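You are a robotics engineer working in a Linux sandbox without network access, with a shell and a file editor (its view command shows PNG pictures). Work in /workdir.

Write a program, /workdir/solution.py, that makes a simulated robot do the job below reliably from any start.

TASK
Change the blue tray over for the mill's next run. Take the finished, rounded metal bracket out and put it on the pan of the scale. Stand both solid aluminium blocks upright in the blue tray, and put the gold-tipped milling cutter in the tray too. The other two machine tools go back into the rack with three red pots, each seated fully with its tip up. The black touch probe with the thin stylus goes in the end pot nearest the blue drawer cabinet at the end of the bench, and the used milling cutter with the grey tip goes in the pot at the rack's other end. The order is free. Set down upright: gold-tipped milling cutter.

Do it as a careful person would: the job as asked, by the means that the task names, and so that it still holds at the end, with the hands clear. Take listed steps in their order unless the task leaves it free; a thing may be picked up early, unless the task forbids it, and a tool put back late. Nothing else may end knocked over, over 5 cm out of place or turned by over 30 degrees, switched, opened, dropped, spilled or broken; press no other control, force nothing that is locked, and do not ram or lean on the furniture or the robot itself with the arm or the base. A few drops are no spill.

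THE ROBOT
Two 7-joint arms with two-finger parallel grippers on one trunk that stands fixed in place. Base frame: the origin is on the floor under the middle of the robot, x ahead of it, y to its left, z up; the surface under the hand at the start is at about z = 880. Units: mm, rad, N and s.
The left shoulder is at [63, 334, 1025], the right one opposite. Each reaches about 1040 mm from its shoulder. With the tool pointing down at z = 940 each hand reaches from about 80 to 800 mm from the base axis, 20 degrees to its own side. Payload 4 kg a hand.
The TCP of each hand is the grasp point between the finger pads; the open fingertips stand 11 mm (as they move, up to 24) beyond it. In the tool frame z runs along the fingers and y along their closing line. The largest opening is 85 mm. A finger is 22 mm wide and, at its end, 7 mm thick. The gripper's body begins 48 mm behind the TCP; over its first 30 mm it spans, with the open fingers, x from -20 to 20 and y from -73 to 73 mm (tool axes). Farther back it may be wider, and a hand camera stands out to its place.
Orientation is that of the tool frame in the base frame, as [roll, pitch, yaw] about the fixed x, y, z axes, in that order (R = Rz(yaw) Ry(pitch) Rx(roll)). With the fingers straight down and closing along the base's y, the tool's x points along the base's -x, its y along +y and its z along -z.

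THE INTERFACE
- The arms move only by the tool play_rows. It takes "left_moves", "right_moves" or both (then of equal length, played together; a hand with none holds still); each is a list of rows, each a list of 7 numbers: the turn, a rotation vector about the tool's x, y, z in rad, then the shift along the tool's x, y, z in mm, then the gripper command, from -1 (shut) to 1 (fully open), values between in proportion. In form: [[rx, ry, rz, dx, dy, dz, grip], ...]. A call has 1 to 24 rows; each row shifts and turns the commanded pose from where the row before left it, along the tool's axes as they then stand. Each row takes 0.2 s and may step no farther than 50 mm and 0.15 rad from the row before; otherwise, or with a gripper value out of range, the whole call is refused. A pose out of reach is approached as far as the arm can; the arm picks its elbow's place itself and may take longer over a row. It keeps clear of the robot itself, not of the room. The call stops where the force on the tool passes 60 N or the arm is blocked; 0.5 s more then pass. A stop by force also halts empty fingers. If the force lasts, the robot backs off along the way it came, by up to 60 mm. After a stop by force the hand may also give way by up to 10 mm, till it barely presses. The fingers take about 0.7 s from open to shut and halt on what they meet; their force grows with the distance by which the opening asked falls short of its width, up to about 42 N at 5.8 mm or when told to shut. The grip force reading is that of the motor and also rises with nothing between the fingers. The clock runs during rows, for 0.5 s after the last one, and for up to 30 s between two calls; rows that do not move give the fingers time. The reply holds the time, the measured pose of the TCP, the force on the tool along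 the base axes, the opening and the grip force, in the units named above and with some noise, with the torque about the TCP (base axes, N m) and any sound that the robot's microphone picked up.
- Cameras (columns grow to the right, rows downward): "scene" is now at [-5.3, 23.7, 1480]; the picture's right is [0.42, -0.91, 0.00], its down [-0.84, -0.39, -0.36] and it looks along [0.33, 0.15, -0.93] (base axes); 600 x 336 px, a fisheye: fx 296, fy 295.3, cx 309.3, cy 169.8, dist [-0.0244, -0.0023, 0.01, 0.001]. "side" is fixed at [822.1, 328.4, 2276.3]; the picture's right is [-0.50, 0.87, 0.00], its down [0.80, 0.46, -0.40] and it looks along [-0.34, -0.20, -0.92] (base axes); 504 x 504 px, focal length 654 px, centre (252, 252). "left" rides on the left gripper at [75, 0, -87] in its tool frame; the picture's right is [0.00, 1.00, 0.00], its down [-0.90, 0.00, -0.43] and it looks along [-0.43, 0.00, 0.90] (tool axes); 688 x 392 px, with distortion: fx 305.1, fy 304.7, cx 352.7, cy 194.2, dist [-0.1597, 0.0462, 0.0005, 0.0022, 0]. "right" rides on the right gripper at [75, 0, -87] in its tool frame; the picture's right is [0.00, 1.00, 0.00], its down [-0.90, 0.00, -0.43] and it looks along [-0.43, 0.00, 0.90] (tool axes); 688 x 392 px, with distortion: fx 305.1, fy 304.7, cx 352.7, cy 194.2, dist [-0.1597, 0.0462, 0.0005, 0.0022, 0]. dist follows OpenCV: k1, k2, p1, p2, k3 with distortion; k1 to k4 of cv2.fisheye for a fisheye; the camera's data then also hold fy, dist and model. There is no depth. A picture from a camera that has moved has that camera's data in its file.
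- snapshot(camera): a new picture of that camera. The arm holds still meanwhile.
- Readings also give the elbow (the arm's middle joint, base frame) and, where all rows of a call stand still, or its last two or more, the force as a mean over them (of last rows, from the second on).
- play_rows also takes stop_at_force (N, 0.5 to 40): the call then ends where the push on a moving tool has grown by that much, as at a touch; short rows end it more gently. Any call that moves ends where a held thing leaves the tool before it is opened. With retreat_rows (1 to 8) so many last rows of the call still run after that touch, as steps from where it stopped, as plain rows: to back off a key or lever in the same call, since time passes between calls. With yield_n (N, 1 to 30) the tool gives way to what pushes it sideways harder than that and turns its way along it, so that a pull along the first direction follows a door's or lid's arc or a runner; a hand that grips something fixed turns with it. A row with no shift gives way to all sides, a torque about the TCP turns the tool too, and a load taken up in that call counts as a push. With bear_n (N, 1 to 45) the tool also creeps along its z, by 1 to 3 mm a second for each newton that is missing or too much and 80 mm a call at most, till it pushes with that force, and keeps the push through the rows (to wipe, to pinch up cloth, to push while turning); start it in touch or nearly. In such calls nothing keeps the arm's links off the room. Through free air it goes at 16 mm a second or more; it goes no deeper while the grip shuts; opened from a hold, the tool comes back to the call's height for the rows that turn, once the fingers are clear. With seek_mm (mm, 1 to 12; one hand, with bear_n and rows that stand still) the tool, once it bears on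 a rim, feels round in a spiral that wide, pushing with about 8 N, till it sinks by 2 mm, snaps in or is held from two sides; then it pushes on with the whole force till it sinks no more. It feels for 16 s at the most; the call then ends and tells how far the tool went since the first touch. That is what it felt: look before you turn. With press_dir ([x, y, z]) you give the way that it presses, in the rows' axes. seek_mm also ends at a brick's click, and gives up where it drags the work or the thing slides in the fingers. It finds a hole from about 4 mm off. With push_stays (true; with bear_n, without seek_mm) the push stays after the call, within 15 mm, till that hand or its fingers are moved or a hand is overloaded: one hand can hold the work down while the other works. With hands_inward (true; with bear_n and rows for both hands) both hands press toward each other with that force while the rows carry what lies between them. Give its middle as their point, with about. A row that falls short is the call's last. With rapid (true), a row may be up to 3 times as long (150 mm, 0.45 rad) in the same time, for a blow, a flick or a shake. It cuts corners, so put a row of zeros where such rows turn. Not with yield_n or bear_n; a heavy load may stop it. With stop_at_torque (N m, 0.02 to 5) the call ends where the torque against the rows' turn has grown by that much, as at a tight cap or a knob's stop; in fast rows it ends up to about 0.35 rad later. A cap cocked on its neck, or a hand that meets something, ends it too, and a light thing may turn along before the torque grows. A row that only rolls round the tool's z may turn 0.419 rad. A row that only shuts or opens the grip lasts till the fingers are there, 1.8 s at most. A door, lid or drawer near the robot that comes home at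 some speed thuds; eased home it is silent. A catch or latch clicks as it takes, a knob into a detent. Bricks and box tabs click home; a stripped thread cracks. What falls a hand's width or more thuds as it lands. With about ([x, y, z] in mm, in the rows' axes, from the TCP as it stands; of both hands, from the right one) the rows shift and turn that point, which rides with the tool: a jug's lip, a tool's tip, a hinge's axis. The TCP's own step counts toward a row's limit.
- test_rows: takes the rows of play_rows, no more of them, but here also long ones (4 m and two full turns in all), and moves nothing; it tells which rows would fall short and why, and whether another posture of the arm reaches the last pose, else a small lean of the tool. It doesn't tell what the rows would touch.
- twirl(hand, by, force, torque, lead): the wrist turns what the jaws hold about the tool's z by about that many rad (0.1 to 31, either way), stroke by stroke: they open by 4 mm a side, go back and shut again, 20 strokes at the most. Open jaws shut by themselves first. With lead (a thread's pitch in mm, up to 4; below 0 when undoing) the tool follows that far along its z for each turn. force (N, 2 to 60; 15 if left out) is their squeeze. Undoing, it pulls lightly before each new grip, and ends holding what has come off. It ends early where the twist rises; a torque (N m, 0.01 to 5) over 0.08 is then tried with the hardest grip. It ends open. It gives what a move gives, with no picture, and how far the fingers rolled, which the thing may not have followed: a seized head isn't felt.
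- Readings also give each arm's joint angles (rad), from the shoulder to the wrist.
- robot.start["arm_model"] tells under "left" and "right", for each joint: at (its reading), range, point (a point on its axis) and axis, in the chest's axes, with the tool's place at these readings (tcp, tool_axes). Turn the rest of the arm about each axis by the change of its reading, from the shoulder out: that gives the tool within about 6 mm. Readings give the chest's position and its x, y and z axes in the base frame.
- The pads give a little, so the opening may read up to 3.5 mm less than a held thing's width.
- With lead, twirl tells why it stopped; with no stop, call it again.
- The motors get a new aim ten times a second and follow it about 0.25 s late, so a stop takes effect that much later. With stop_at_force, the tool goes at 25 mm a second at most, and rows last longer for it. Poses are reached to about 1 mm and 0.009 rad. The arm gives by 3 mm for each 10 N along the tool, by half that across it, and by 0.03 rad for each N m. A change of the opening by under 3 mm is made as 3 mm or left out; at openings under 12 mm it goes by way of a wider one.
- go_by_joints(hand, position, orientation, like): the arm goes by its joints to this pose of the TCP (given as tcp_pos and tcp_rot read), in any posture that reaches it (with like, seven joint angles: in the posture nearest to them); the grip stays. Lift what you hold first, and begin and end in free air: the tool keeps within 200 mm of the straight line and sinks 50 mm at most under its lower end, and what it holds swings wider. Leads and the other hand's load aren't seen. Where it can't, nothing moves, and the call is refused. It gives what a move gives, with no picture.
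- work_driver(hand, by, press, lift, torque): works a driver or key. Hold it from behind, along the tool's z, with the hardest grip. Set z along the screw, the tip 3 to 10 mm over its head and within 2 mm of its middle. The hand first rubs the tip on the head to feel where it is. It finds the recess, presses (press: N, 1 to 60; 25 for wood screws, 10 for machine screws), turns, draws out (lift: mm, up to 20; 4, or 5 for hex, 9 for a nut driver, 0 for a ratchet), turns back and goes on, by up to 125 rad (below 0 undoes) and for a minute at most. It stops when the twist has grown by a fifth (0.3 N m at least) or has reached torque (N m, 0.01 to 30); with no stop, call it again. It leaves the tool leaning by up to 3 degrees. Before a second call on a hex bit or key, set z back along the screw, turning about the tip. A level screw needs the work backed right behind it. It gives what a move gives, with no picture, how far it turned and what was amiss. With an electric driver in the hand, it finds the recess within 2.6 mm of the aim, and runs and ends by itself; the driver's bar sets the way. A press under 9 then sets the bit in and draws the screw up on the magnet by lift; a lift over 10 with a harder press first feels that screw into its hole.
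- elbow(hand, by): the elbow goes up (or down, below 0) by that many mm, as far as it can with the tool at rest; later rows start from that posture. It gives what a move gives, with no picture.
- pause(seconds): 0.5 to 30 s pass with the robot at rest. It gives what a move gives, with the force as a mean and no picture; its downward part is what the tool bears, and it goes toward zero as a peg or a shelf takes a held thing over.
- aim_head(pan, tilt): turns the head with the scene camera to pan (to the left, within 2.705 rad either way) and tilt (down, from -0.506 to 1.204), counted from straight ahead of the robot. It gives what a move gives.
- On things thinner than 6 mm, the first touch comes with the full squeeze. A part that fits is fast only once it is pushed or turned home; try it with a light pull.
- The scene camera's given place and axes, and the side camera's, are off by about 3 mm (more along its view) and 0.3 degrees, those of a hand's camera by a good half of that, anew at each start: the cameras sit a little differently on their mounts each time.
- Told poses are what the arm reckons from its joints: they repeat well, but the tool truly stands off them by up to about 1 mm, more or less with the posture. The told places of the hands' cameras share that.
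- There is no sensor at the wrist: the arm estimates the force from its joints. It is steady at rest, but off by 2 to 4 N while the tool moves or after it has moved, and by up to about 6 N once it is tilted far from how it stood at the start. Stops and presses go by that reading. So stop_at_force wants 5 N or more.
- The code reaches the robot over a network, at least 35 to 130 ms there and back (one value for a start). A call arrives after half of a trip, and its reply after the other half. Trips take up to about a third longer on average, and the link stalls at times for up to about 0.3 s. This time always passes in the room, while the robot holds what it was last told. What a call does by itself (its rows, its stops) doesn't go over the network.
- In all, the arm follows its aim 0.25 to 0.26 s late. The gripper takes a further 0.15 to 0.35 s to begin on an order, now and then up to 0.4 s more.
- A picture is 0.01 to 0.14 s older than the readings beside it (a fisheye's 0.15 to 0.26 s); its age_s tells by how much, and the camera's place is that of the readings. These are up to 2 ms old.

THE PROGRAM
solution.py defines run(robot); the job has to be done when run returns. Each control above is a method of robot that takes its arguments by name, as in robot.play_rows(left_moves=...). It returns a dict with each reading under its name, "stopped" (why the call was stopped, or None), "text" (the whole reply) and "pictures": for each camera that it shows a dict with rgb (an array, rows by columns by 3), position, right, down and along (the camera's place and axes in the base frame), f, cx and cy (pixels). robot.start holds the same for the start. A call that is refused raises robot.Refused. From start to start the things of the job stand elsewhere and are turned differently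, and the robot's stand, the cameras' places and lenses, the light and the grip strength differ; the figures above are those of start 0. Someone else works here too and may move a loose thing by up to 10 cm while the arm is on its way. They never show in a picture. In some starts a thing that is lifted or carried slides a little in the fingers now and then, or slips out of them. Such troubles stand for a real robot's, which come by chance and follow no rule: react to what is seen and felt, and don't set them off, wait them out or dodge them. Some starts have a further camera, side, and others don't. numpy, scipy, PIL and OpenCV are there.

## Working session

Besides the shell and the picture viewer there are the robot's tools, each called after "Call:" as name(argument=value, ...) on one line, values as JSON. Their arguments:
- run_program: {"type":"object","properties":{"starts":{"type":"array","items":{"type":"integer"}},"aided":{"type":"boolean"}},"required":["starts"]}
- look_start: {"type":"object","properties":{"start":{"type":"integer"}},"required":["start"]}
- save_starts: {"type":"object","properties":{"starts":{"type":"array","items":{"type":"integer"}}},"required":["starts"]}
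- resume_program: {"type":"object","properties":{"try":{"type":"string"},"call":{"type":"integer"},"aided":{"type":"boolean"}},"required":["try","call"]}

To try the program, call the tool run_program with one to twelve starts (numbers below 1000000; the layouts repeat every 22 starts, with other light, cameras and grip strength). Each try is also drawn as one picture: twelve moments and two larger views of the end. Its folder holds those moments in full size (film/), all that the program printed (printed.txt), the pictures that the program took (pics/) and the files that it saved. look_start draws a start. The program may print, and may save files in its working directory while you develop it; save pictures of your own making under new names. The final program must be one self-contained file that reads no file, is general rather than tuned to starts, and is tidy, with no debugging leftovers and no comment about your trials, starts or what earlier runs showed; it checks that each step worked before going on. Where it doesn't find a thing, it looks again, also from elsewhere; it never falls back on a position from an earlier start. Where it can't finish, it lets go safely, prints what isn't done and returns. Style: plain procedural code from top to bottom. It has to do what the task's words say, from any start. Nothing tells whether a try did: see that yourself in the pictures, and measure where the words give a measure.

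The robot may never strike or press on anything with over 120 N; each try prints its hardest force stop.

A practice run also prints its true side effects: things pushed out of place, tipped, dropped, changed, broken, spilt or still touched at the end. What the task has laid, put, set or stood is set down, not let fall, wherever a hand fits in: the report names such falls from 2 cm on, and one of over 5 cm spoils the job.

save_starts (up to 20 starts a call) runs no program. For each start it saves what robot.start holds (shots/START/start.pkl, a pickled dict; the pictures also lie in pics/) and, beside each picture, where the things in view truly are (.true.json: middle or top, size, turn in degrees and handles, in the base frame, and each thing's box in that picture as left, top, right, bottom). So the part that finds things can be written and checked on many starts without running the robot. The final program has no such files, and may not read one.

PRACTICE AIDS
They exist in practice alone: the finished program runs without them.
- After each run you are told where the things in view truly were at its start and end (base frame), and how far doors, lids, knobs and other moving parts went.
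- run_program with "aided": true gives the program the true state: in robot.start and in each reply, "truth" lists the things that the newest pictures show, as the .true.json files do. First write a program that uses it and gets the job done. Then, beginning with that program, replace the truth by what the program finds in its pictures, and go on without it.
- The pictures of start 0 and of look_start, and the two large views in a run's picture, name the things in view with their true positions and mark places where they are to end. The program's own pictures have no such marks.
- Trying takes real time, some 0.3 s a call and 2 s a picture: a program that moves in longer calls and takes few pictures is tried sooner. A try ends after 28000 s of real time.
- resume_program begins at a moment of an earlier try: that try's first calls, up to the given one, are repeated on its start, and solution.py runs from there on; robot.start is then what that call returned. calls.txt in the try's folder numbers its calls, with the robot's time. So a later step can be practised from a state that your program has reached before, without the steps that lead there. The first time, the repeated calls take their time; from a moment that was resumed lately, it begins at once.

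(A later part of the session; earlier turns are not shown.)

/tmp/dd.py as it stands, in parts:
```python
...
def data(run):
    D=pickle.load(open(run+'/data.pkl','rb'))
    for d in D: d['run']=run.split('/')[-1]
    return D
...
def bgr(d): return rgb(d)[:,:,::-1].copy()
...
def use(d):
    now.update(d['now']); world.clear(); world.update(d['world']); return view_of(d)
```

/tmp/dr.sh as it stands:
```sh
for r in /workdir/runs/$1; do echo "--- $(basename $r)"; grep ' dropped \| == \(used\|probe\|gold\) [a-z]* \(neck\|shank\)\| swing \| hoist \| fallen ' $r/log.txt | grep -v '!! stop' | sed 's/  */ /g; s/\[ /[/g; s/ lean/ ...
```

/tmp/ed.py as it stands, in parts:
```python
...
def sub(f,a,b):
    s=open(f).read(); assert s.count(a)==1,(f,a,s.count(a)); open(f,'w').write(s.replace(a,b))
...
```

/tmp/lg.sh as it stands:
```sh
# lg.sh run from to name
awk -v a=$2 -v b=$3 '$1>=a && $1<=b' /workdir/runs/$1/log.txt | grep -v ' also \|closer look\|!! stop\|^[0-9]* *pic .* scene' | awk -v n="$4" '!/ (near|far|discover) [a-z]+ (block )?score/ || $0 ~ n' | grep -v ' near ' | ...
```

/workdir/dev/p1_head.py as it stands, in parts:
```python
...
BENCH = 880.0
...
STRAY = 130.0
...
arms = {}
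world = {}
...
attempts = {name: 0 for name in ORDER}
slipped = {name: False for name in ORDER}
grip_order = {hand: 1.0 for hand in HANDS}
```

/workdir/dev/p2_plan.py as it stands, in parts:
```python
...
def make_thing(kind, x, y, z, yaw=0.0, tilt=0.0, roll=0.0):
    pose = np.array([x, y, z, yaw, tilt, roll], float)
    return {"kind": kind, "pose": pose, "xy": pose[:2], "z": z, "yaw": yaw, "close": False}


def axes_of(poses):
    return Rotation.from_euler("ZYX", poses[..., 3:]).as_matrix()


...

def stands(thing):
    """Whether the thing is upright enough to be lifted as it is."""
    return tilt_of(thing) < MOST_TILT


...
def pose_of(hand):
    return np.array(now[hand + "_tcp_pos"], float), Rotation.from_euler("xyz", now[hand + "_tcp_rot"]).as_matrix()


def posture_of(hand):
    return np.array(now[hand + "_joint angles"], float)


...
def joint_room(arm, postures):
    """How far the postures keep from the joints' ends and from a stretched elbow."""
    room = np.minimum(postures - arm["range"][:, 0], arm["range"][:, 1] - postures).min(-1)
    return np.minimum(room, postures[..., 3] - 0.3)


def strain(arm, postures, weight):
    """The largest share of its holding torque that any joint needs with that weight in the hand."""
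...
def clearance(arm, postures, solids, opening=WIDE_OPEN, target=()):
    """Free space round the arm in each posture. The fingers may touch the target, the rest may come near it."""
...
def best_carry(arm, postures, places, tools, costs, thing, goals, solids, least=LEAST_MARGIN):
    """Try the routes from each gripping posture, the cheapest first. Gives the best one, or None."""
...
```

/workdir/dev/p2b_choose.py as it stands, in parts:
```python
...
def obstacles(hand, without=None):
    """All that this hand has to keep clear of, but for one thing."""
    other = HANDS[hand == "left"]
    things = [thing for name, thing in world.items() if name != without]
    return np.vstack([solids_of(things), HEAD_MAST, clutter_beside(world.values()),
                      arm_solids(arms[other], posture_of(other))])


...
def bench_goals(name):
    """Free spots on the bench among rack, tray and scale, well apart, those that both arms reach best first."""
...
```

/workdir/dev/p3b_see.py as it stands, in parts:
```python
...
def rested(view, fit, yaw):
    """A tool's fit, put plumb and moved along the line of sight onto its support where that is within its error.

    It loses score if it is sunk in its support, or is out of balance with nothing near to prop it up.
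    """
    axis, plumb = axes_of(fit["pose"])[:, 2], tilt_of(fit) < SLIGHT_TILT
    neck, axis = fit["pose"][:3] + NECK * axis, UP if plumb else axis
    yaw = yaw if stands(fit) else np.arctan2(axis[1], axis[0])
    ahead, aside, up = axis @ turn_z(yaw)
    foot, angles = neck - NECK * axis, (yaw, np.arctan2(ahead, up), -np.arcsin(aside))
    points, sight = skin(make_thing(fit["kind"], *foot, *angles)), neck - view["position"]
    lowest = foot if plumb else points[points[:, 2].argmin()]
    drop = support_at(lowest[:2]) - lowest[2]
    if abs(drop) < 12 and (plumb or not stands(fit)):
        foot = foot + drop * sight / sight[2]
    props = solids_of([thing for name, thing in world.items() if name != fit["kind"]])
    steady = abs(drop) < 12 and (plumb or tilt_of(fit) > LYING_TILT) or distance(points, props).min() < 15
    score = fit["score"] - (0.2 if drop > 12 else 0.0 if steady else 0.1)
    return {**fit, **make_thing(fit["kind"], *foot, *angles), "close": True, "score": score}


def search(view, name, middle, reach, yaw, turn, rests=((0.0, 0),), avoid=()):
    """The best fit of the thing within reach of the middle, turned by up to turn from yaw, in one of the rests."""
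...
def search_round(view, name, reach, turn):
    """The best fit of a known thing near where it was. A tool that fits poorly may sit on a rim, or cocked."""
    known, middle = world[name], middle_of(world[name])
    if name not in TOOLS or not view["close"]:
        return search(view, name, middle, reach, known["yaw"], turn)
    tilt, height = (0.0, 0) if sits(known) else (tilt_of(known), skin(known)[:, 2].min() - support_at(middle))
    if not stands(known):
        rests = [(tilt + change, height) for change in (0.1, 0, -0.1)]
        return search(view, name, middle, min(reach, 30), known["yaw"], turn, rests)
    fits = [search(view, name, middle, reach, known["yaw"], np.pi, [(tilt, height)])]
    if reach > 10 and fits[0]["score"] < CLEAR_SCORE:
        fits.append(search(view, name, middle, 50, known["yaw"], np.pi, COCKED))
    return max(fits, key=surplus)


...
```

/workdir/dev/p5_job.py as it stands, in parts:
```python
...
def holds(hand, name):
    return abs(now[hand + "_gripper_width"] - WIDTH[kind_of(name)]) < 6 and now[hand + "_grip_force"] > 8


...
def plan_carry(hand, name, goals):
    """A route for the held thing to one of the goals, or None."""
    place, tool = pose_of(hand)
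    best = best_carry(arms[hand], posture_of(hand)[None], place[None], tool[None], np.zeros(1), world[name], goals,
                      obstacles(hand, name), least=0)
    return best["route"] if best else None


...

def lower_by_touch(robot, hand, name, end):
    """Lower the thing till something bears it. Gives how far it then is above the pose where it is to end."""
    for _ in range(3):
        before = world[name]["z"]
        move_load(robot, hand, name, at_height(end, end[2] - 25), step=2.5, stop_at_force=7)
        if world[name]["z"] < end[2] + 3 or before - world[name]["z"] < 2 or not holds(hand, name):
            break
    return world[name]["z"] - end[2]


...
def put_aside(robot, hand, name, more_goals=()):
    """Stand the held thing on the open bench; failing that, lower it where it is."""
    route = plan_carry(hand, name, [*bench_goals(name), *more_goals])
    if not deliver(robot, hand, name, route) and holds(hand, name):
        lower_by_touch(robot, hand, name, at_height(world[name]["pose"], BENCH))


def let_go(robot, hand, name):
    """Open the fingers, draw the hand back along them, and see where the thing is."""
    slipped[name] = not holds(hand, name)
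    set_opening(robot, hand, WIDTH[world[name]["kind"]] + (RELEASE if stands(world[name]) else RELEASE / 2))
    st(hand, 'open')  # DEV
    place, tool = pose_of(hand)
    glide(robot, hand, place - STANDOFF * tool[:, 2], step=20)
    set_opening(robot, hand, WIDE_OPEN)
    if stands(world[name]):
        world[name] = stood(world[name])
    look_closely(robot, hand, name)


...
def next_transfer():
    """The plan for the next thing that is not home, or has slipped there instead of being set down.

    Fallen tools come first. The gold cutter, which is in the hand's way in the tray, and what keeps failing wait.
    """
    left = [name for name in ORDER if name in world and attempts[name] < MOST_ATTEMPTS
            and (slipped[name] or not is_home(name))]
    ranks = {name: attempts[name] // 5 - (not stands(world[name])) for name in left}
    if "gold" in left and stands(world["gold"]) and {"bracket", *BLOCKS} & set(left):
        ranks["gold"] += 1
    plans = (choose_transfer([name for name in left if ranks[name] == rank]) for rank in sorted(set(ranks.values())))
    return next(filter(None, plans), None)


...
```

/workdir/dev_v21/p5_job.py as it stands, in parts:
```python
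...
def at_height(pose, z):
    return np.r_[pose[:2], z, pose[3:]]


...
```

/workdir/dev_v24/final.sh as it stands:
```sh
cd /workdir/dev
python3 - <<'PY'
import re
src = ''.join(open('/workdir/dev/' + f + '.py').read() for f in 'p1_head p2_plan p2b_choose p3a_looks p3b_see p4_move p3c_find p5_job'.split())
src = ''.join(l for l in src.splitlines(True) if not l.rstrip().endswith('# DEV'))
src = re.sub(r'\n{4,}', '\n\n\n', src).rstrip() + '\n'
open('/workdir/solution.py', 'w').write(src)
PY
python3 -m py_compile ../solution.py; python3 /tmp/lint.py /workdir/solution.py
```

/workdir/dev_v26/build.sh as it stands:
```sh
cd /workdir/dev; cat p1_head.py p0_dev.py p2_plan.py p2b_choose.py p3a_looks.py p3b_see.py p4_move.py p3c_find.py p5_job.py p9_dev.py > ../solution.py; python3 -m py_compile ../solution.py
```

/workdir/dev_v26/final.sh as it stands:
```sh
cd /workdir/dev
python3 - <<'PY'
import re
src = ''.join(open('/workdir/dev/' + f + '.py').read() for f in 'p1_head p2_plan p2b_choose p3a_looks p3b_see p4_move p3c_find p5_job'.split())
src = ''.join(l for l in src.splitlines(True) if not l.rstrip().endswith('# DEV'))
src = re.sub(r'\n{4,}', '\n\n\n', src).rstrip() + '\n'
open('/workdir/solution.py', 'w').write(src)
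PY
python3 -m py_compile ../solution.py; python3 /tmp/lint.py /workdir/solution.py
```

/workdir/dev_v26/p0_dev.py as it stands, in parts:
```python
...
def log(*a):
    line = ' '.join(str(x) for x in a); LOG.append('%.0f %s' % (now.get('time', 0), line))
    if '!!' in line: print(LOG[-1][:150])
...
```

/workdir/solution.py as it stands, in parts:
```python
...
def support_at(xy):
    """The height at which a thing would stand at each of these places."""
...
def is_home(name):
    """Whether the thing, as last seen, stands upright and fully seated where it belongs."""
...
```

```bash
cd /workdir; sh /tmp/dr.sh '031_start646'; echo; sh /tmp/lg.sh 031_start646 700 1720 probe | grep -v ' fallen .* score 0\.[0-2]' | head -130
```

```text
--- 031_start646
436 dropped used [647.68 -110.87 966. ] ([594.0, -102.0, 944.0], 46)
456=ur 489 hoist w 42.0 29.5
489 swing used 0.35 -0.33 0. [2. -2. -5.] -0.02
637 dropped probe [510.59 -21.84 1010. ] ([510.0, -23.0, 1062.0], 2)
768 fallen probe 0.43 1.00 [0. 0. 2.] -0.05
1170=pl 1862 dropped gold [472.36 -142.52 966. ] ([413.0, -102.0, 929.0], 68)
1920 fallen gold 0.38 0.98 [2. 0. -1.] 0.06
1920 fallen gold 0.40 0.96 [1. 1. 3.] -0.00
1920 fallen gold 0.36 1.00 [1. -0. 27.] -0.63
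1953 fallen gold 0.31 1.00 [-186. -167. 57.] -1.02
1992 fallen gold 0.41 0.97 [2. 0. 3.] 0.00
1992 fallen gold 0.41 0.96 [2. 0. 3.] 0.01
1992 fallen gold 0.35 1.00 [14. -7. 26.] -0.54
2098 fallen gold 0.36 0.93 [0. 1. 1.] 0.03
2098 fallen gold 0.37 0.92 [-0. 2. 4.] -0.02
2098 fallen gold 0.39 0.83 [-10. 22. 26.] -0.55
2137 fallen gold 0.41 0.94 [-1. -1. 1.] 0.03
2137 fallen gold 0.45 0.99 [-2. -1. 4.] -0.03
2137 fallen gold 0.32 1.00 [-136. -85. 29.] -1.03
2227=gr 2310 fallen gold 0.48 1.00 [0. 1. 0.] -0.04
2334=gr 2362 hoist w 41.2 29.8
2362 swing gold 0.46 -0.27 -0. [-1. -2. -5.] -0.01

706 pic 51 right look_closely probe
706 far probe score 0.08 share 0.97 [542.75 -19.43 890.96 -0. 0.19 -0.12] err [-348. -17. 62.] -1.57
727 pic 52 right find_dropped probe
727 fallen probe score -0.04 share 1.00 [904.59 -210.28 891.46 1.8 0.52 -0. ] err [-9. -179. 54.] -1.28
768 pic 53 left find_dropped probe
768 fallen probe score 0.43 share 1.00 [981.71 0.07 920.35 3.05 1.75 -0. ] err [0. 0. 2.] -0.05
808 pic 54 left find_dropped probe
808 fallen probe score -0.02 share 1.00 [906.92 126.98 884.28 0. -0.45 0.1 ] err [-32. 112. 49.] -1.33
848 pic 55 right find_dropped probe
893 pic 56 right find_dropped probe
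935 pic 57 right find_dropped probe
977 pic 58 left find_dropped probe
977 fallen probe score -0.11 share 1.00 [771.02 61.96 886.86 0. -0.11 -0.46] err [-141. 90. 51.] -1.32
977 fallen probe score -0.02 share 1.00 [770.62 102.21 906.16 0. -0.13 -0.08] err [-144. 102. 78.] -1.65
1018 pic 59 left find_dropped probe
1060 pic 60 right find_dropped probe
1098 pic 61 right find_dropped probe
1142 pic 62 right find_dropped probe
1142 fallen probe score -0.04 share 0.90 [689.43 -161.8 921.06 -2.67 1.76 -0. ] err [-284. -203. 1.] -0.03
1142 fallen probe score -0.01 share 1.00 [595.88 -28.15 897.69 -1.09 0.88 0. ] err [-281. -88. 43.] -0.92
1142 fallen probe score -0.01 share 1.00 [781.1 -122.3 887.65 0. -0.41 0.13] err [-155. -139. 53.] -1.37
1170 == probe left shank [5, 0, 1] [-128. -146.2 0. -0.4] merit 10
1184 pic 63 left look_closely probe
1184 far probe score 0.49 share 1.00 [982.01 0.77 922.08 3.06 1.79 0. ] err [1. 0. 0.] -0.01
1197 down [893.7 8. 910.1] F [-1.4, -2.4, 1.8] w 53.2 0.2 
1203 shut [893.6 8.6 910.8] F [-2.1, -0.5, 5.3] w 45.2 29.8 
1211 move [776.5 -103.5 911.2] F [-0.4, 0.4, 5.4] w 45.2 29.6 
1213 open [776.5 -103.5 911.3] F [-2.5, -1.7, 2.0] w 53.6 0.0 
1217 pic 64 left look_closely probe
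1217 far probe score 0.07 share 1.00 [771.61 -107.09 923.92 -0.37 1.81 -0. ] err [55. -24. 0.] 0.01
1241 pic 66 right look_closely probe
1241 far probe score 0.08 share 1.00 [759.12 -106.7 946.66 -0.38 2. 0. ] err [38. -23. 9.] 0.20
1263 pic 67 right find_dropped probe
1302 pic 68 left find_dropped probe
1302 fallen probe score -0.03 share 1.00 [842.23 102.17 929.83 -1.72 1.86 0. ] err [44. 138. 2.] 0.06
1302 fallen probe score -0.04 share 1.00 [919.83 33.94 907.14 2.77 1.44 0. ] err [61. 172. 12.] -0.36
1340 pic 69 right find_dropped probe
1384 pic 70 left find_dropped probe
1384 fallen probe score -0.03 share 0.94 [888.65 -18.03 901.11 -2.42 1.16 0. ] err [48. 45. 27.] -0.63
1428 pic 71 right find_dropped probe
1473 pic 72 right find_dropped probe
1473 fallen probe score -0.05 share 1.00 [953.62 -142.81 892.61 -2.32 0.58 -0. ] err [138. -64. 53.] -1.22
1473 fallen probe score -0.05 share 1.00 [916.09 -167.77 877.05 0. 0.05 -0.19] err [133. -43. 49.] -1.60
1512 pic 73 right find_dropped probe
1512 fallen probe score -0.11 share 1.00 [867.66 -18.03 885.57 0. -0.29 0.4 ] err [60. 62. 49.] -1.31
1557 pic 74 right find_dropped probe
1599 pic 75 right find_dropped probe
1641 pic 76 right find_dropped probe
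1641 fallen probe score -0.08 share 1.00 [829.65 -181.49 891.89 -2.78 0.54 0. ] err [5. -86. 54.] -1.25
1677 pic 77 right find_dropped probe
1677 fallen probe score -0.07 share 1.00 [896.96 -224.9 883.34 0. 0.05 -0.45] err [114. -81. 48.] -1.34
1704 !! missing ['probe']
1709 pic 78 right find_missing 
1709 discover probe score 0.22 share 0.49 [144.82 -405.75 883.26 0. 0.16 0.25] err [-630. -315. 53.] -1.50
1718 !! missing ['probe']
```

View /workdir/runs/031_start646/film.png

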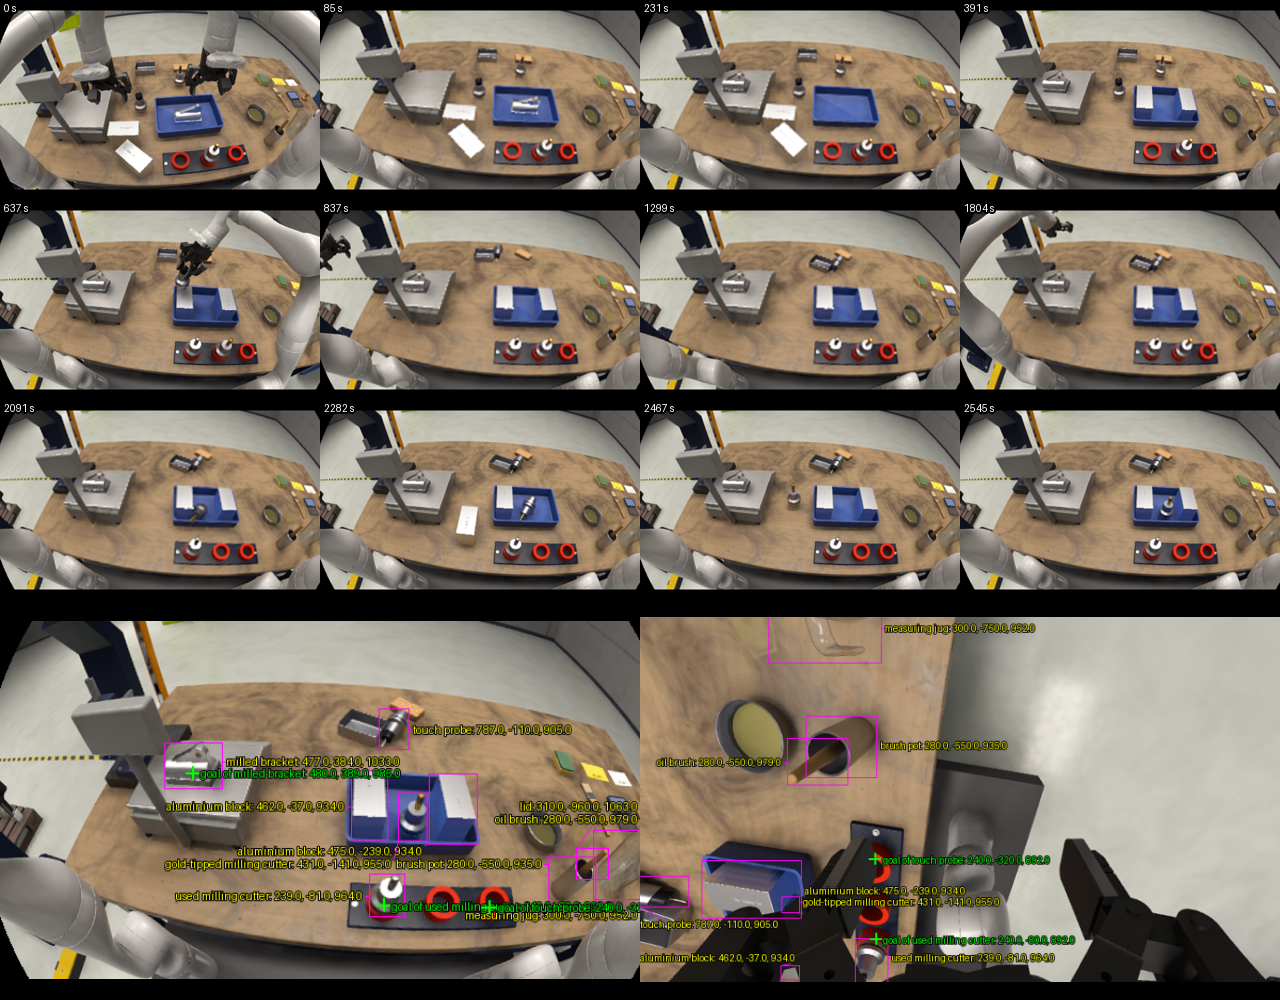

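```bash
cd /workdir; sh /tmp/dr.sh '031_start64[789]'; sh /tmp/dr.sh '031_start65*'; sh /tmp/lg.sh 031_start648 500 1200 probe | grep -v ' fallen \| pic ' | head -70
```

```text
--- 031_start647
259 dropped used [583.85 -104.56 966. ] ([477.0, -109.0, 909.0], 105)
318 fallen used 0.50 1.00 [2. 2. 1.] -0.01
318 fallen used 0.32 1.00 [50. 20. 56.] -1.60
351=ur 382 hoist w 41.1 29.6
382 swing used 0.35 -0.04 0. [-0. 0. -1.] -0.01
520 dropped probe [527.73 -102.55 966. ] ([534.0, -105.0, 964.0], 9)
775 dropped gold [273.02 -199.21 966. ] ([352.0, -198.0, 931.0], 74)
830 fallen gold 0.46 1.00 [0. 2. -9.] 0.00
830 fallen gold 0.46 1.00 [1. 2. -9.] -0.00
830 fallen gold 0.35 1.00 [-3. 3. 21.] -0.74
867=gr 891 hoist w 41.4 30.4
891 swing gold 0.42 -0.75 0. [1. 2. 0.] -0.00
--- 031_start648
336 dropped used [394.84 -37.64 966. ] ([376.0, -15.0, 974.0], 21)
481 dropped probe [627.09 125.59 1010. ] ([740.0, 185.0, 906.0], 103)
543 fallen probe 0.51 1.00 [2. 3. 0.] -0.04
543 fallen probe 0.32 0.88 [-18. 24. 85.] -1.49
576=pl 608 hoist w 41.9 34.5
608 swing probe 0.16 0.02 -0.57] [15. -4. 31.] 0.07
661 fallen probe 0.40 1.00 [2. 4. 1.] -0.03
741 fallen probe 0.43 1.00 [2. 2. 0.] -0.01
741 fallen probe 0.42 1.00 [1. 3. 1.] -0.04
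1031 fallen probe 0.44 1.00 [1. 3. 1.] -0.02
1031 fallen probe 0.43 1.00 [1. 3. 1.] -0.04
1064=pl 1095 hoist w 41.2 34.1
1095 swing probe 0.49 0.01 -0. [2. 1. 5.] 0.01
1316 fallen probe 0.50 1.00 [1. 4. 0.] -0.04
1349=pl 1397=pl 1447=pl 1498=pr 1588 fallen probe 0.36 1.00 [2. 3. 0.] -0.04
1648 fallen probe 0.50 1.00 [1. 3. 0.] -0.03
1677=pl 1707 hoist w 40.9 33.8
1707 swing probe 0.41 0. 0.29] [-1. 4. 4.] 0.02
1796 dropped gold [414.75 -148.05 966. ] ([414.0, -142.0, 995.0], 0)
--- 031_start649
355 dropped used [424.06 130.64 952. ] ([513.0, 74.0, 906.0], 106)
408 fallen used 0.54 1.00 [2. 2. -0.] -0.01
408 fallen used 0.40 1.00 [-27. 15. 40.] -1.54
440=ul 521 fallen used 0.54 1.00 [1. 2. 1.] -0.00
521 fallen used 0.43 1.00 [-38. 6. 46.] -1.83
551=ul 576 hoist w 41.1 28.2
576 swing used 0.40 -0.28 -0. [0. 1. 1.] -0.00
729 dropped probe [699.16 3.46 966. ] ([625.0, 97.0, 912.0], 90)
790 fallen probe 0.50 1.00 [0. 3. 2.] -0.06
790 fallen probe 0.49 1.00 [0. 3. 2.] -0.07
825=pl 858 hoist w 41.5 28.2
858 swing probe 0.41 -0.43 0. [-1. 1. 4.] 0.04
1003 dropped gold [515.79 -111.96 966. ] ([515.0, -115.0, 955.0], 0)
--- 031_start650
337 dropped used [656.94 34.69 966. ] ([659.0, 32.0, 951.0], 0)
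511 dropped probe [545.39 178.73 952. ] ([638.0, 83.0, 906.0], 103)
570 fallen probe 0.45 1.00 [2. 0. 0.] -0.04
602=pl 631 hoist w 40.9 33.2
631 swing probe 0.43 -0.16 0.3 [1. -1. 2.] 0.01
764 dropped gold [447.09 -100.12 966. ] ([490.0, -133.0, 954.0], 33)
823 fallen gold 0.46 0.99 [-0. -1. 2.] -0.00
823 fallen gold 0.45 0.99 [-0. -1. 2.] -0.01
853=gr 894=gl 920 hoist w 41.6 32.7
920 swing gold 0.33 -0.02 0.27] [-3. 1. -6.] -0.04
--- 031_start651
376 dropped used [667.12 1.07 952. ] ([653.0, -65.0, 930.0], 62)
433 fallen used 0.37 0.97 [1. 6. -6.] 0.17
433 fallen used 0.42 0.99 [-1. 3. 3.] 0.01
433 fallen used 0.38 0.97 [55. 86. 48.] -0.83
473 fallen used 0.44 0.98 [1. 4. -0.] 0.07
473 fallen used 0.36 1.00 [11. 9. 27.] -0.82
554 fallen used 0.37 0.93 [2. 2. -2.] 0.11
554 fallen used 0.41 0.96 [1. 1. 3.] 0.02
554 fallen used 0.37 1.00 [3. 9. 21.] -1.08
620 fallen used 0.46 0.90 [69. 187. 73.] -0.69
650 fallen used 0.44 1.00 [-64. 241. 140.] -0.75
727 fallen used 0.43 0.99 [-0. 2. 1.] 0.04
727 fallen used 0.36 1.00 [-9. 13. 45.] -0.79
769 fallen used 0.44 0.98 [1. 3. 1.] 0.05
769 fallen used 0.34 1.00 [21. 19. 24.] -0.75
803=ul 831 hoist w 42.0 34.1
831 swing used 0.41 -0.35 -0.28] [1. 0. -4.] -0.00
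1030 dropped probe [649.45 64.75 966. ] ([657.0, -49.0, 925.0], 71)
1082 fallen probe 0.50 1.00 [0. 3. 0.] 0.03
1082 fallen probe 0.50 1.00 [0. 3. 2.] -0.00
1115=pr 1144 hoist w 41.5 33.2
1144 swing probe 0.46 -0.14 -0.29] [2. 0. 0.] 0.01
1279 dropped gold [347.16 -248.22 966. ] ([414.0, -334.0, 906.0], 106)
1328 fallen gold 0.52 1.00 [0. 2. -0.] -0.02
1328 fallen gold 0.40 1.00 [18. -1. 46.] -1.47
1356=gr 1382 hoist w 41.2 33.0
1382 swing gold 0.37 -0.3 -0.01] [2. 1. -0.] 0.02
505 far probe score 0.09 share 1.00 [575.54 235.33 985. -0.1 0. 0. ] err [-164. 50. 157.] -1.80
517 far probe score 0.28 share 0.85 [725.63 225.24 887.21 -0.1 -0.08 0.23] err [-22. 23. 57.] -1.55
576 == probe left neck [1, 4, 1] [0. 0. 110. 0.] merit 23
590 far probe score 0.54 share 1.00 [668.06 164.38 921.84 0.35 1.78 -0. ] err [-0. 5. -0.] -0.02
601 down [751. 187.5 913.9] F [1.6, -2.3, 3.9] w 53.9 0.3 
603 shut [749.4 191.2 915.3] F [-3.6, 0.3, 8.4] w 40.9 35.6 
608 hoist [750.1 185.5 1016.1] F [2.1, -6.3, -10.2] w 41.9 34.5 
608 swing probe score 0.16 share 0.66 [743.34 232.29 951. -2.95 0.02 -0.57] err [15. -4. 31.] 0.07
612 move [751.9 183. 1008.7] F [1.7, -3.5, -7.5] w 39.7 27.5 STOP8 the force on the tool 
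614 move [753. 177.9 1009.4] F [3.2, -6.1, -6.7] w 34.7 18.3 STOP4 the force on the tool 
614 !! lost probe [748.06 223.34 943.19 -2.95 0.04 -0.55]
616 open [753. 177.8 1010.1] F [1.2, -0.9, -0.5] w 52.7 0.2 
620 far probe score 0.12 share 1.00 [756.2 198.84 939.82 -2.89 0.79 0. ] err [-92. 70. 83.] -0.78
643 far probe score 0.11 share 0.95 [798.82 207.27 938.09 -2.98 0.55 -0. ] err [-37. 86. 92.] -1.02
1064 == probe left neck [1, 0, 0] [0. 0. 110. 0.] merit 43
1077 far probe score 0.56 share 1.00 [745.8 174.56 910.55 -0.84 1.54 -0. ] err [3. 2. 1.] -0.03
1089 down [802.3 111.4 915.8] F [2.1, 0.1, 0.7] w 53.3 0.0 
1091 shut [801.9 110.9 916.8] F [1.1, -1.1, 2.8] w 41.2 34.8 
1095 hoist [802.9 111.1 1024.4] F [1.6, 0.4, -9.2] w 41.2 34.1 
1095 swing probe score 0.49 share 0.49 [798.73 119.52 941.83 2.3 0.01 -0. ] err [2. 1. 5.] 0.01
1098 move [802.5 108.5 1037.5] F [1.6, 0.5, -8.7] w 41.2 33.5 
1100 move [800.4 118.5 1032.3] F [2.1, 0.4, -8.5] w 41.2 33.9 
1100 load probe score 0.59 share 0.70 [793. 125.51 949.46 -0.52 0. 0. ] err [2. 2. 5.] 0.00
1100 tip probe nothing
1104 move [799.7 114.3 983.9] F [1.1, 0.5, -7.6] w 41.2 33.9 
1106 move [799.9 115.8 981.8] F [1.0, -0.2, -8.1] w 41.2 33.9 
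1108 move [800.4 115.9 967.3] F [0.7, 0.3, -4.3] w 41.2 34.0 STOP10 the force on the tool 
1110 move [800.3 115.9 967.3] F [1.6, 0.4, -3.3] w 41.2 34.2 STOP4 the force on the tool 
1112 open [800.5 115.8 968.2] F [0.0, 0.1, 1.1] w 63.9 0.0 
1116 far probe score 0.65 share 1.00 [793.31 122.89 880. -0.52 0. -0. ] err [2. 2. 0.] 0.00
1130 far probe score 0.45 share 1.00 [799.01 127.87 880. -0.52 0. 0. ] err [8. 7. 0.] 0.00
1130 == probe left lean 0.62 [624.7 -104.2 1010. 393.3 -266.9 893. -1.6] merit 16
1157 far probe score 0.58 share 1.00 [792.58 124.64 880. -0.52 0. -0. ] err [2. 4. 0.] 0.00
1166 down [792.2 124.1 965.6] F [0.7, -0.7, -0.5] w 85.2 0.0 
1168 shut [792.1 121.9 966.3] F [0.7, -2.7, 0.4] w 42.8 35.6 
1171 move [792.5 124.2 1078.8] F [1.5, -0.3, 0.1] w 0.0 16.8 STOP9 the held thing left th
1171 !! lost probe [791.57 127.25 992.51 -0.51 -0. 0. ]
1173 open [792.5 124.4 1078.8] F [1.5, -0.3, 0.1] w 63.9 0.1 
1177 far probe score 0.23 share 1.00 [837.15 131.32 880. -0.51 0. -0. ] err [-72. -24. 52.] -1.80
1194 far probe score 0.12 share 1.00 [940.55 155.15 880. -0.51 0. 0. ] err [32. 0. 52.] -1.80
```

```bash
cd /workdir; export OMP_NUM_THREADS=1 OPENBLAS_NUM_THREADS=1; python3 - <<'E'
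exec(open('/tmp/ed.py').read())
sub('p2_plan.py','''def stands(thing):''','''def heading_of(thing):
    """The direction in which the thing's top leans."""
    return np.arctan2(*axes_of(thing["pose"])[1::-1, 2])


def stands(thing):''')
sub('p3b_see.py','''min(reach, 30), known["yaw"], turn, rests)''','''min(reach, 30), heading_of(known), turn, rests)''')
sub('p3b_see.py','''yaw if stands(fit) else np.arctan2(axis[1], axis[0])''','''yaw if stands(fit) else heading_of(fit)''')
E
cat > /tmp/dragchk.py <<'E'
exec(open('/tmp/dd.py').read())
import re
for r in ['031_start646','031_start648','031_start649','031_start650','029_start642']:
    L=open('/workdir/runs/'+r+'/log.txt').read().split('\n'); D=data('/workdir/runs/'+r); drag=False; opened=False
    for i,l in enumerate(L):
        if ' == ' in l: drag=(' neck ' in l or ' shank ' in l) and '110.' not in l; opened=False
        if drag and ' open ' in l: opened=True
        m=re.search(r'pic (\d+) \w+ look_closely (\w+)',l)
        if drag and opened and m:
            drag=False; d=D[int(m[1])]; v=use(d); name=m[2]; k=world[name]
            f=search_round(v,name,STRAY,0.8)
            t=next((t for t in d['truth'] or [] if t['name'].startswith({'used': 'used', 'probe': 'touch', 'gold': 'gold'}[name])),None)
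            print(r,m[1],name,'known',k['pose'],'-> %.2f'%f['score'],f['pose'],t and (f['pose'][:3] + axes_of(f['pose'])[:, 2] * t['size'][2] / 2 - t['centre']).round())
E
python3 /tmp/dragchk.py
```

```text
031_start646 64 probe known [ 855.02 -144.96  922.42   -0.46    1.36   -3.11] -> 0.50 [ 855.75 -145.14  922.28    2.66    1.79   -0.  ] [1. 0. 0.]
031_start646 101 gold known [ 527.01 -195.29  904.98    2.63    1.19    0.  ] -> 0.18 [ 506.37 -177.51  905.97    2.83    1.27    0.  ] [ -6. -11.  17.]
031_start648 68 probe known [837.76 137.57 921.41   0.3    1.77   0.  ] -> 0.52 [834.69 148.36 921.53   0.23   1.77  -0.  ] [ 1.  5. -0.]
031_start648 71 probe known [835.12 147.98 921.7    0.23   1.78  -0.  ] -> 0.53 [835.62 145.09 921.9    0.25   1.78   0.  ] [2. 5. 1.]
031_start648 74 probe known [838.77 147.22 921.5    0.22   1.77   0.  ] -> 0.29 [840.43 146.1  921.58   0.26   1.77  -0.  ] [4. 5. 1.]
031_start648 77 probe known [749.58 114.59 917.56  -2.87   1.38   3.14] -> 0.38 [758.85 118.45 921.32   0.26   1.77   0.  ] [ 3.  3. -0.]
031_start649 31 used known [476.18 137.73 926.34   3.12   1.29  -3.12] -> 0.54 [476.01 140.73 925.67  -0.05   1.85   0.  ] [0. 2. 1.]
029_start642 14 used known [825.61  58.51 924.65  -2.1    1.3   -3.14] -> 0.36 [821.6   53.23 932.5    0.94   1.9    0.  ] None
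029_start642 25 used known [716.16 104.83 924.36  -2.56   1.31   3.13] -> 0.38 [709.82 109.87 928.48   0.66   1.87   0.  ] None
```

```bash
cd /workdir; sh /tmp/lg.sh 031_start648 1340 1560 probe | grep -v ' fallen \| pic ' | head -60; sh /tmp/lg.sh 031_start650 850 925 gold | grep -v ' fallen \| pic '; sh /tmp/lg.sh 031_start646 2220 2290 gold | grep -v ' fallen \| pic '
```

```text
1349 == probe left shank [1, 0, 0] [-106.8 -53.9 0. 0.4] merit 15
1361 far probe score 0.53 share 1.00 [837.74 137.72 921.42 0.3 1.77 -0. ] err [2. 5. -0.] -0.03
1374 down [844.6 139.1 924.7] F [-2.2, -2.9, -0.1] w 53.3 1.0 
1376 shut [844.6 139.1 925.1] F [-2.8, -3.9, 0.4] w 52.4 35.9 
1378 open [845. 139.2 925.4] F [0.7, -2.9, 0.7] w 53.6 1.6 
1382 far probe score 0.52 share 1.00 [834.69 148.36 921.53 0.23 1.77 -0. ] err [1. 5. -0.] -0.02
1397 == probe left shank [1, 0, 0] [-108.6 -54.7 0. 0.4] merit 10
1410 far probe score 0.51 share 1.00 [835.17 147.91 921.65 0.24 1.78 -0. ] err [1. 5. -0.] -0.02
1423 down [842.7 149.4 925.8] F [1.5, -2.0, -0.5] w 53.3 0.7 
1425 shut [842.5 149.5 926.3] F [1.3, -1.5, 0.2] w 52.4 35.5 
1427 open [842.3 149.2 925.3] F [1.0, -0.9, -2.1] w 53.3 0.2 
1431 far probe score 0.53 share 1.00 [835.62 145.09 921.9 0.25 1.78 0. ] err [2. 5. 1.] -0.02
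1447 == probe left shank [0, 2, 0] [-90. -30. 0. 0.] merit 3
1462 far probe score 0.39 share 1.00 [838.97 147.14 921.33 0.23 1.77 0. ] err [5. 5. 1.] -0.03
1474 down [844.5 146.4 924.4] F [-1.0, -0.6, 2.5] w 53.6 2.2 
1475 shut [844.8 147.4 924. ] F [-2.2, 0.0, 4.1] w 52.7 35.5 
1478 open [844.7 147.4 923.8] F [2.0, 0.5, -0.1] w 52.7 0.4 
1482 far probe score 0.29 share 1.00 [840.43 146.1 921.58 0.26 1.77 -0. ] err [4. 5. 1.] -0.02
1498 == probe right shank [0, 0, 0] [-90. -30. 0. 0.] merit 6
1512 far probe score 0.35 share 1.00 [837.99 143.81 920.9 0.27 1.76 0. ] err [2. 3. 1.] -0.04
1525 down [844. 144.1 922.7] F [-0.6, -2.2, -1.5] w 53.6 1.2 
1527 shut [845.3 142.6 924.2] F [-1.2, -3.6, 1.2] w 43.1 35.0 
1531 move [756. 114.2 921. ] F [3.3, -2.1, -1.6] w 43.1 34.9 
1533 open [755.6 113.8 921.8] F [0.8, -3.5, -1.4] w 53.6 0.0 
1537 far probe score 0.10 share 1.00 [910.81 159.92 911.53 -2.83 1.57 0. ] err [7. 1. 5.] -0.23
853 == gold right neck [2, 1, 0] [0. 0. 110. 0.] merit 26
866 far gold score 0.52 share 1.00 [490.54 -90.35 905.93 -0.53 1.26 -0. ] err [-0. -1. 1.] 0.01
878 down [559.8 -123.4 945.6] F [-0.4, 2.1, -0.6] w 52.4 0.1 STOP22 the force on the tool 
894 == gold left neck [2, 1, 1] [0. 0. 110. 0.] merit 27
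904 far gold score 0.52 share 1.00 [492.93 -88.39 905.92 -0.54 1.26 0. ] err [2. 1. 1.] 0.01
915 down [564. -124.3 943.7] F [-0.3, 8.4, 9.2] w 53.6 0.5 
916 shut [561. -128.6 947.3] F [-1.8, 5.5, 11.6] w 41.6 32.7 
920 hoist [561.7 -131.2 1048.1] F [0.7, 2.7, -7.7] w 41.6 32.7 
920 swing gold score 0.33 share 0.56 [534.92 -144.54 948.39 2.51 -0.02 0.27] err [-3. 1. -6.] -0.04
924 move [562.4 -130. 1046.6] F [-0.1, 2.6, -7.3] w 41.6 32.4 STOP3 the force on the tool 
925 open [561.3 -131. 1047.4] F [1.6, 0.2, 0.6] w 64.4 0.0 
2227 == gold right shank [3, 1, 0] [60. -60. 0. 0.] merit -6
2244 far gold score 0.47 share 0.83 [470.6 -138.35 905.42 2.62 1.2 0. ] err [0. -4. 2.] 0.01
2256 down [459.2 -137.4 917.6] F [-1.6, -3.6, 4.7] w 53.6 1.0 
2257 shut [460.2 -135.9 918.5] F [0.2, -0.8, 7.2] w 42.8 29.5 
2261 move [516.8 -192.7 918.1] F [-3.1, 3.2, 3.8] w 42.8 30.0 
2263 open [516.8 -192.7 918.1] F [0.9, -0.5, -1.6] w 52.8 0.0 
2267 far gold score 0.18 share 0.55 [505.95 -177.61 905.92 2.83 1.26 -0. ] err [-6. -11. 17.] -0.59
```

```bash
cd /workdir; export OMP_NUM_THREADS=1 OPENBLAS_NUM_THREADS=1; sh /tmp/lg.sh 031_start650 915 950 gold; cat > /tmp/r650.py <<'E'
exec(open('/tmp/dd.py').read()); exec(open('/workdir/dev/p5_job.py').read())
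D=data('/workdir/runs/031_start650'); d=[d for d in D if d['tag']=='look_at_swing gold'][0]
v=use(d); hand=d['cam']; name='gold'
world[name]=make_thing(name,534.92,-144.54,948.39,2.51,-0.02,0.27)
print(posture_of(hand), pose_of(hand)[1][:,2], joint_room(arms[hand],posture_of(hand)), strain(arms[hand],posture_of(hand)[None],9.), clearance(arms[hand],posture_of(hand)[None],obstacles(hand,name),42))
for n,t in world.items(): print(n,t['pose'])
G=bench_goals(name); print(len(G),[g['xy'] for g in G[:5]])
print(plan_carry(hand,name,G) is not None)
place,tool=pose_of(hand)
for least in (-5,-10,-20,-50):
    b=best_carry(arms[hand], posture_of(hand)[None], place[None], tool[None], np.zeros(1), world[name], G, obstacles(hand, name), least=least); print(least,b and (b['merit'],b['route'][[1,-1]]))
cv2.imwrite('/tmp/v/a.png',cv2.resize(bgr(d),None,fx=1.5,fy=1.5))
E
python3 /tmp/r650.py
```

```text
915 down [564. -124.3 943.7] F [-0.3, 8.4, 9.2] w 53.6 0.5 
916 shut [561. -128.6 947.3] F [-1.8, 5.5, 11.6] w 41.6 32.7 
920 hoist [561.7 -131.2 1048.1] F [0.7, 2.7, -7.7] w 41.6 32.7 
920 pic 63 left look_at_swing gold
920 swing gold score 0.33 share 0.56 [534.92 -144.54 948.39 2.51 -0.02 0.27] err [-3. 1. -6.] -0.04
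924 move [562.4 -130. 1046.6] F [-0.1, 2.6, -7.3] w 41.6 32.4 STOP3 the force on the tool 
925 open [561.3 -131. 1047.4] F [1.6, 0.2, 0.6] w 64.4 0.0 
929 pic 64 left look_closely gold
929 far gold score 0.69 share 1.00 [553.71 -129.97 884. 2.51 0. -0. ] err [2. 0. 0.] 0.00
[ 0.62  0.92  0.01  0.45 -0.28  1.66 -0.04] [-0.07 -0.28 -0.96] 0.14700000000000002 [0.92] [55.31]
scale [515.52 433.28 880.    -0.     0.     0.  ]
tray [ 507.86 -101.76  880.     -1.54    0.      0.  ]
rack [ 241.02 -100.82  880.      1.56    0.      0.  ]
first block [ 511.66 -199.2   884.     -3.1     0.      0.  ]
second block [502.79  -7.21 884.    -3.1    0.     0.  ]
used [241.05  18.67 893.     1.05   0.    -0.  ]
bracket [517.06 432.8  985.    -1.09   0.     0.  ]
probe [ 238.64 -222.23  893.     -2.62    0.     -0.  ]
gold [ 534.92 -144.54  948.39    2.51   -0.02    0.27]
20 [array([406.02, 128.24]), array([466.02, 143.24]), array([346.02, 158.24]), array([421.02, 188.24]), array([541.02, 143.24])]
False
-5 None
-10 None
-20 None
-50 None
```

```bash
cd /workdir; python3 - <<'E'
exec(open('/tmp/ed.py').read())
sub('p5_job.py','def lower_by_touch(robot, hand, name, end):','def lower_by_touch(robot, hand, name, end, force=7):')
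sub('p5_job.py','step=2.5, stop_at_force=7)','step=2.5, stop_at_force=force)')
sub('p5_job.py','''lower_by_touch(robot, hand, name, at_height(world[name]["pose"], BENCH))''','''lower_by_touch(robot, hand, name, at_height(world[name]["pose"], BENCH), force=15)''')
sub('p5_job.py','''    slipped[name] = not holds(hand, name)
''','''    fell[name] = not holds(hand, name) or world[name]["z"] > support_at(world[name]["xy"]) + 25
''')
sub('p5_job.py','''(slipped[name] or not is_home(name))''','''(fell[name] or not is_home(name))''')
sub('p5_job.py','''or has slipped there instead of being set down.''','''or fell there instead of being set down.''')
sub('p1_head.py','''slipped = {name''','''fell = {name''')
E
grep -n "slipped" dev/p*.py; sh dev/final.sh; wc solution.py; awk 'length>120' solution.py; grep -n "DEV\|log(\|note(\|st(hand\|truth\|open(" solution.py; rm -rf dev_v32; cp -r dev dev_v32; cp solution.py dev_v32/solution_final.py
```

```text
dev/p1_head.py:5:bench again, so that whatever has been moved, has slipped or has fallen is dealt with in a later round.
unused top []
undefined top x
undefined top u
undefined top v
undefined top camera
undefined top name
undefined top hand
undefined top kind
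undefined top parts
1638 lines
 1638 11308 84434 solution.py
934:    across, down = (cv2.Sobel(np.log(smooth + 40), -1, dx, 1 - dx) / 8 for dx in (1, 0))
937:    colours = np.log(smooth + 8)
1123:    old, new = (np.log(picture["rgb"].astype(np.float32) + 30) for picture in (before, view))
```

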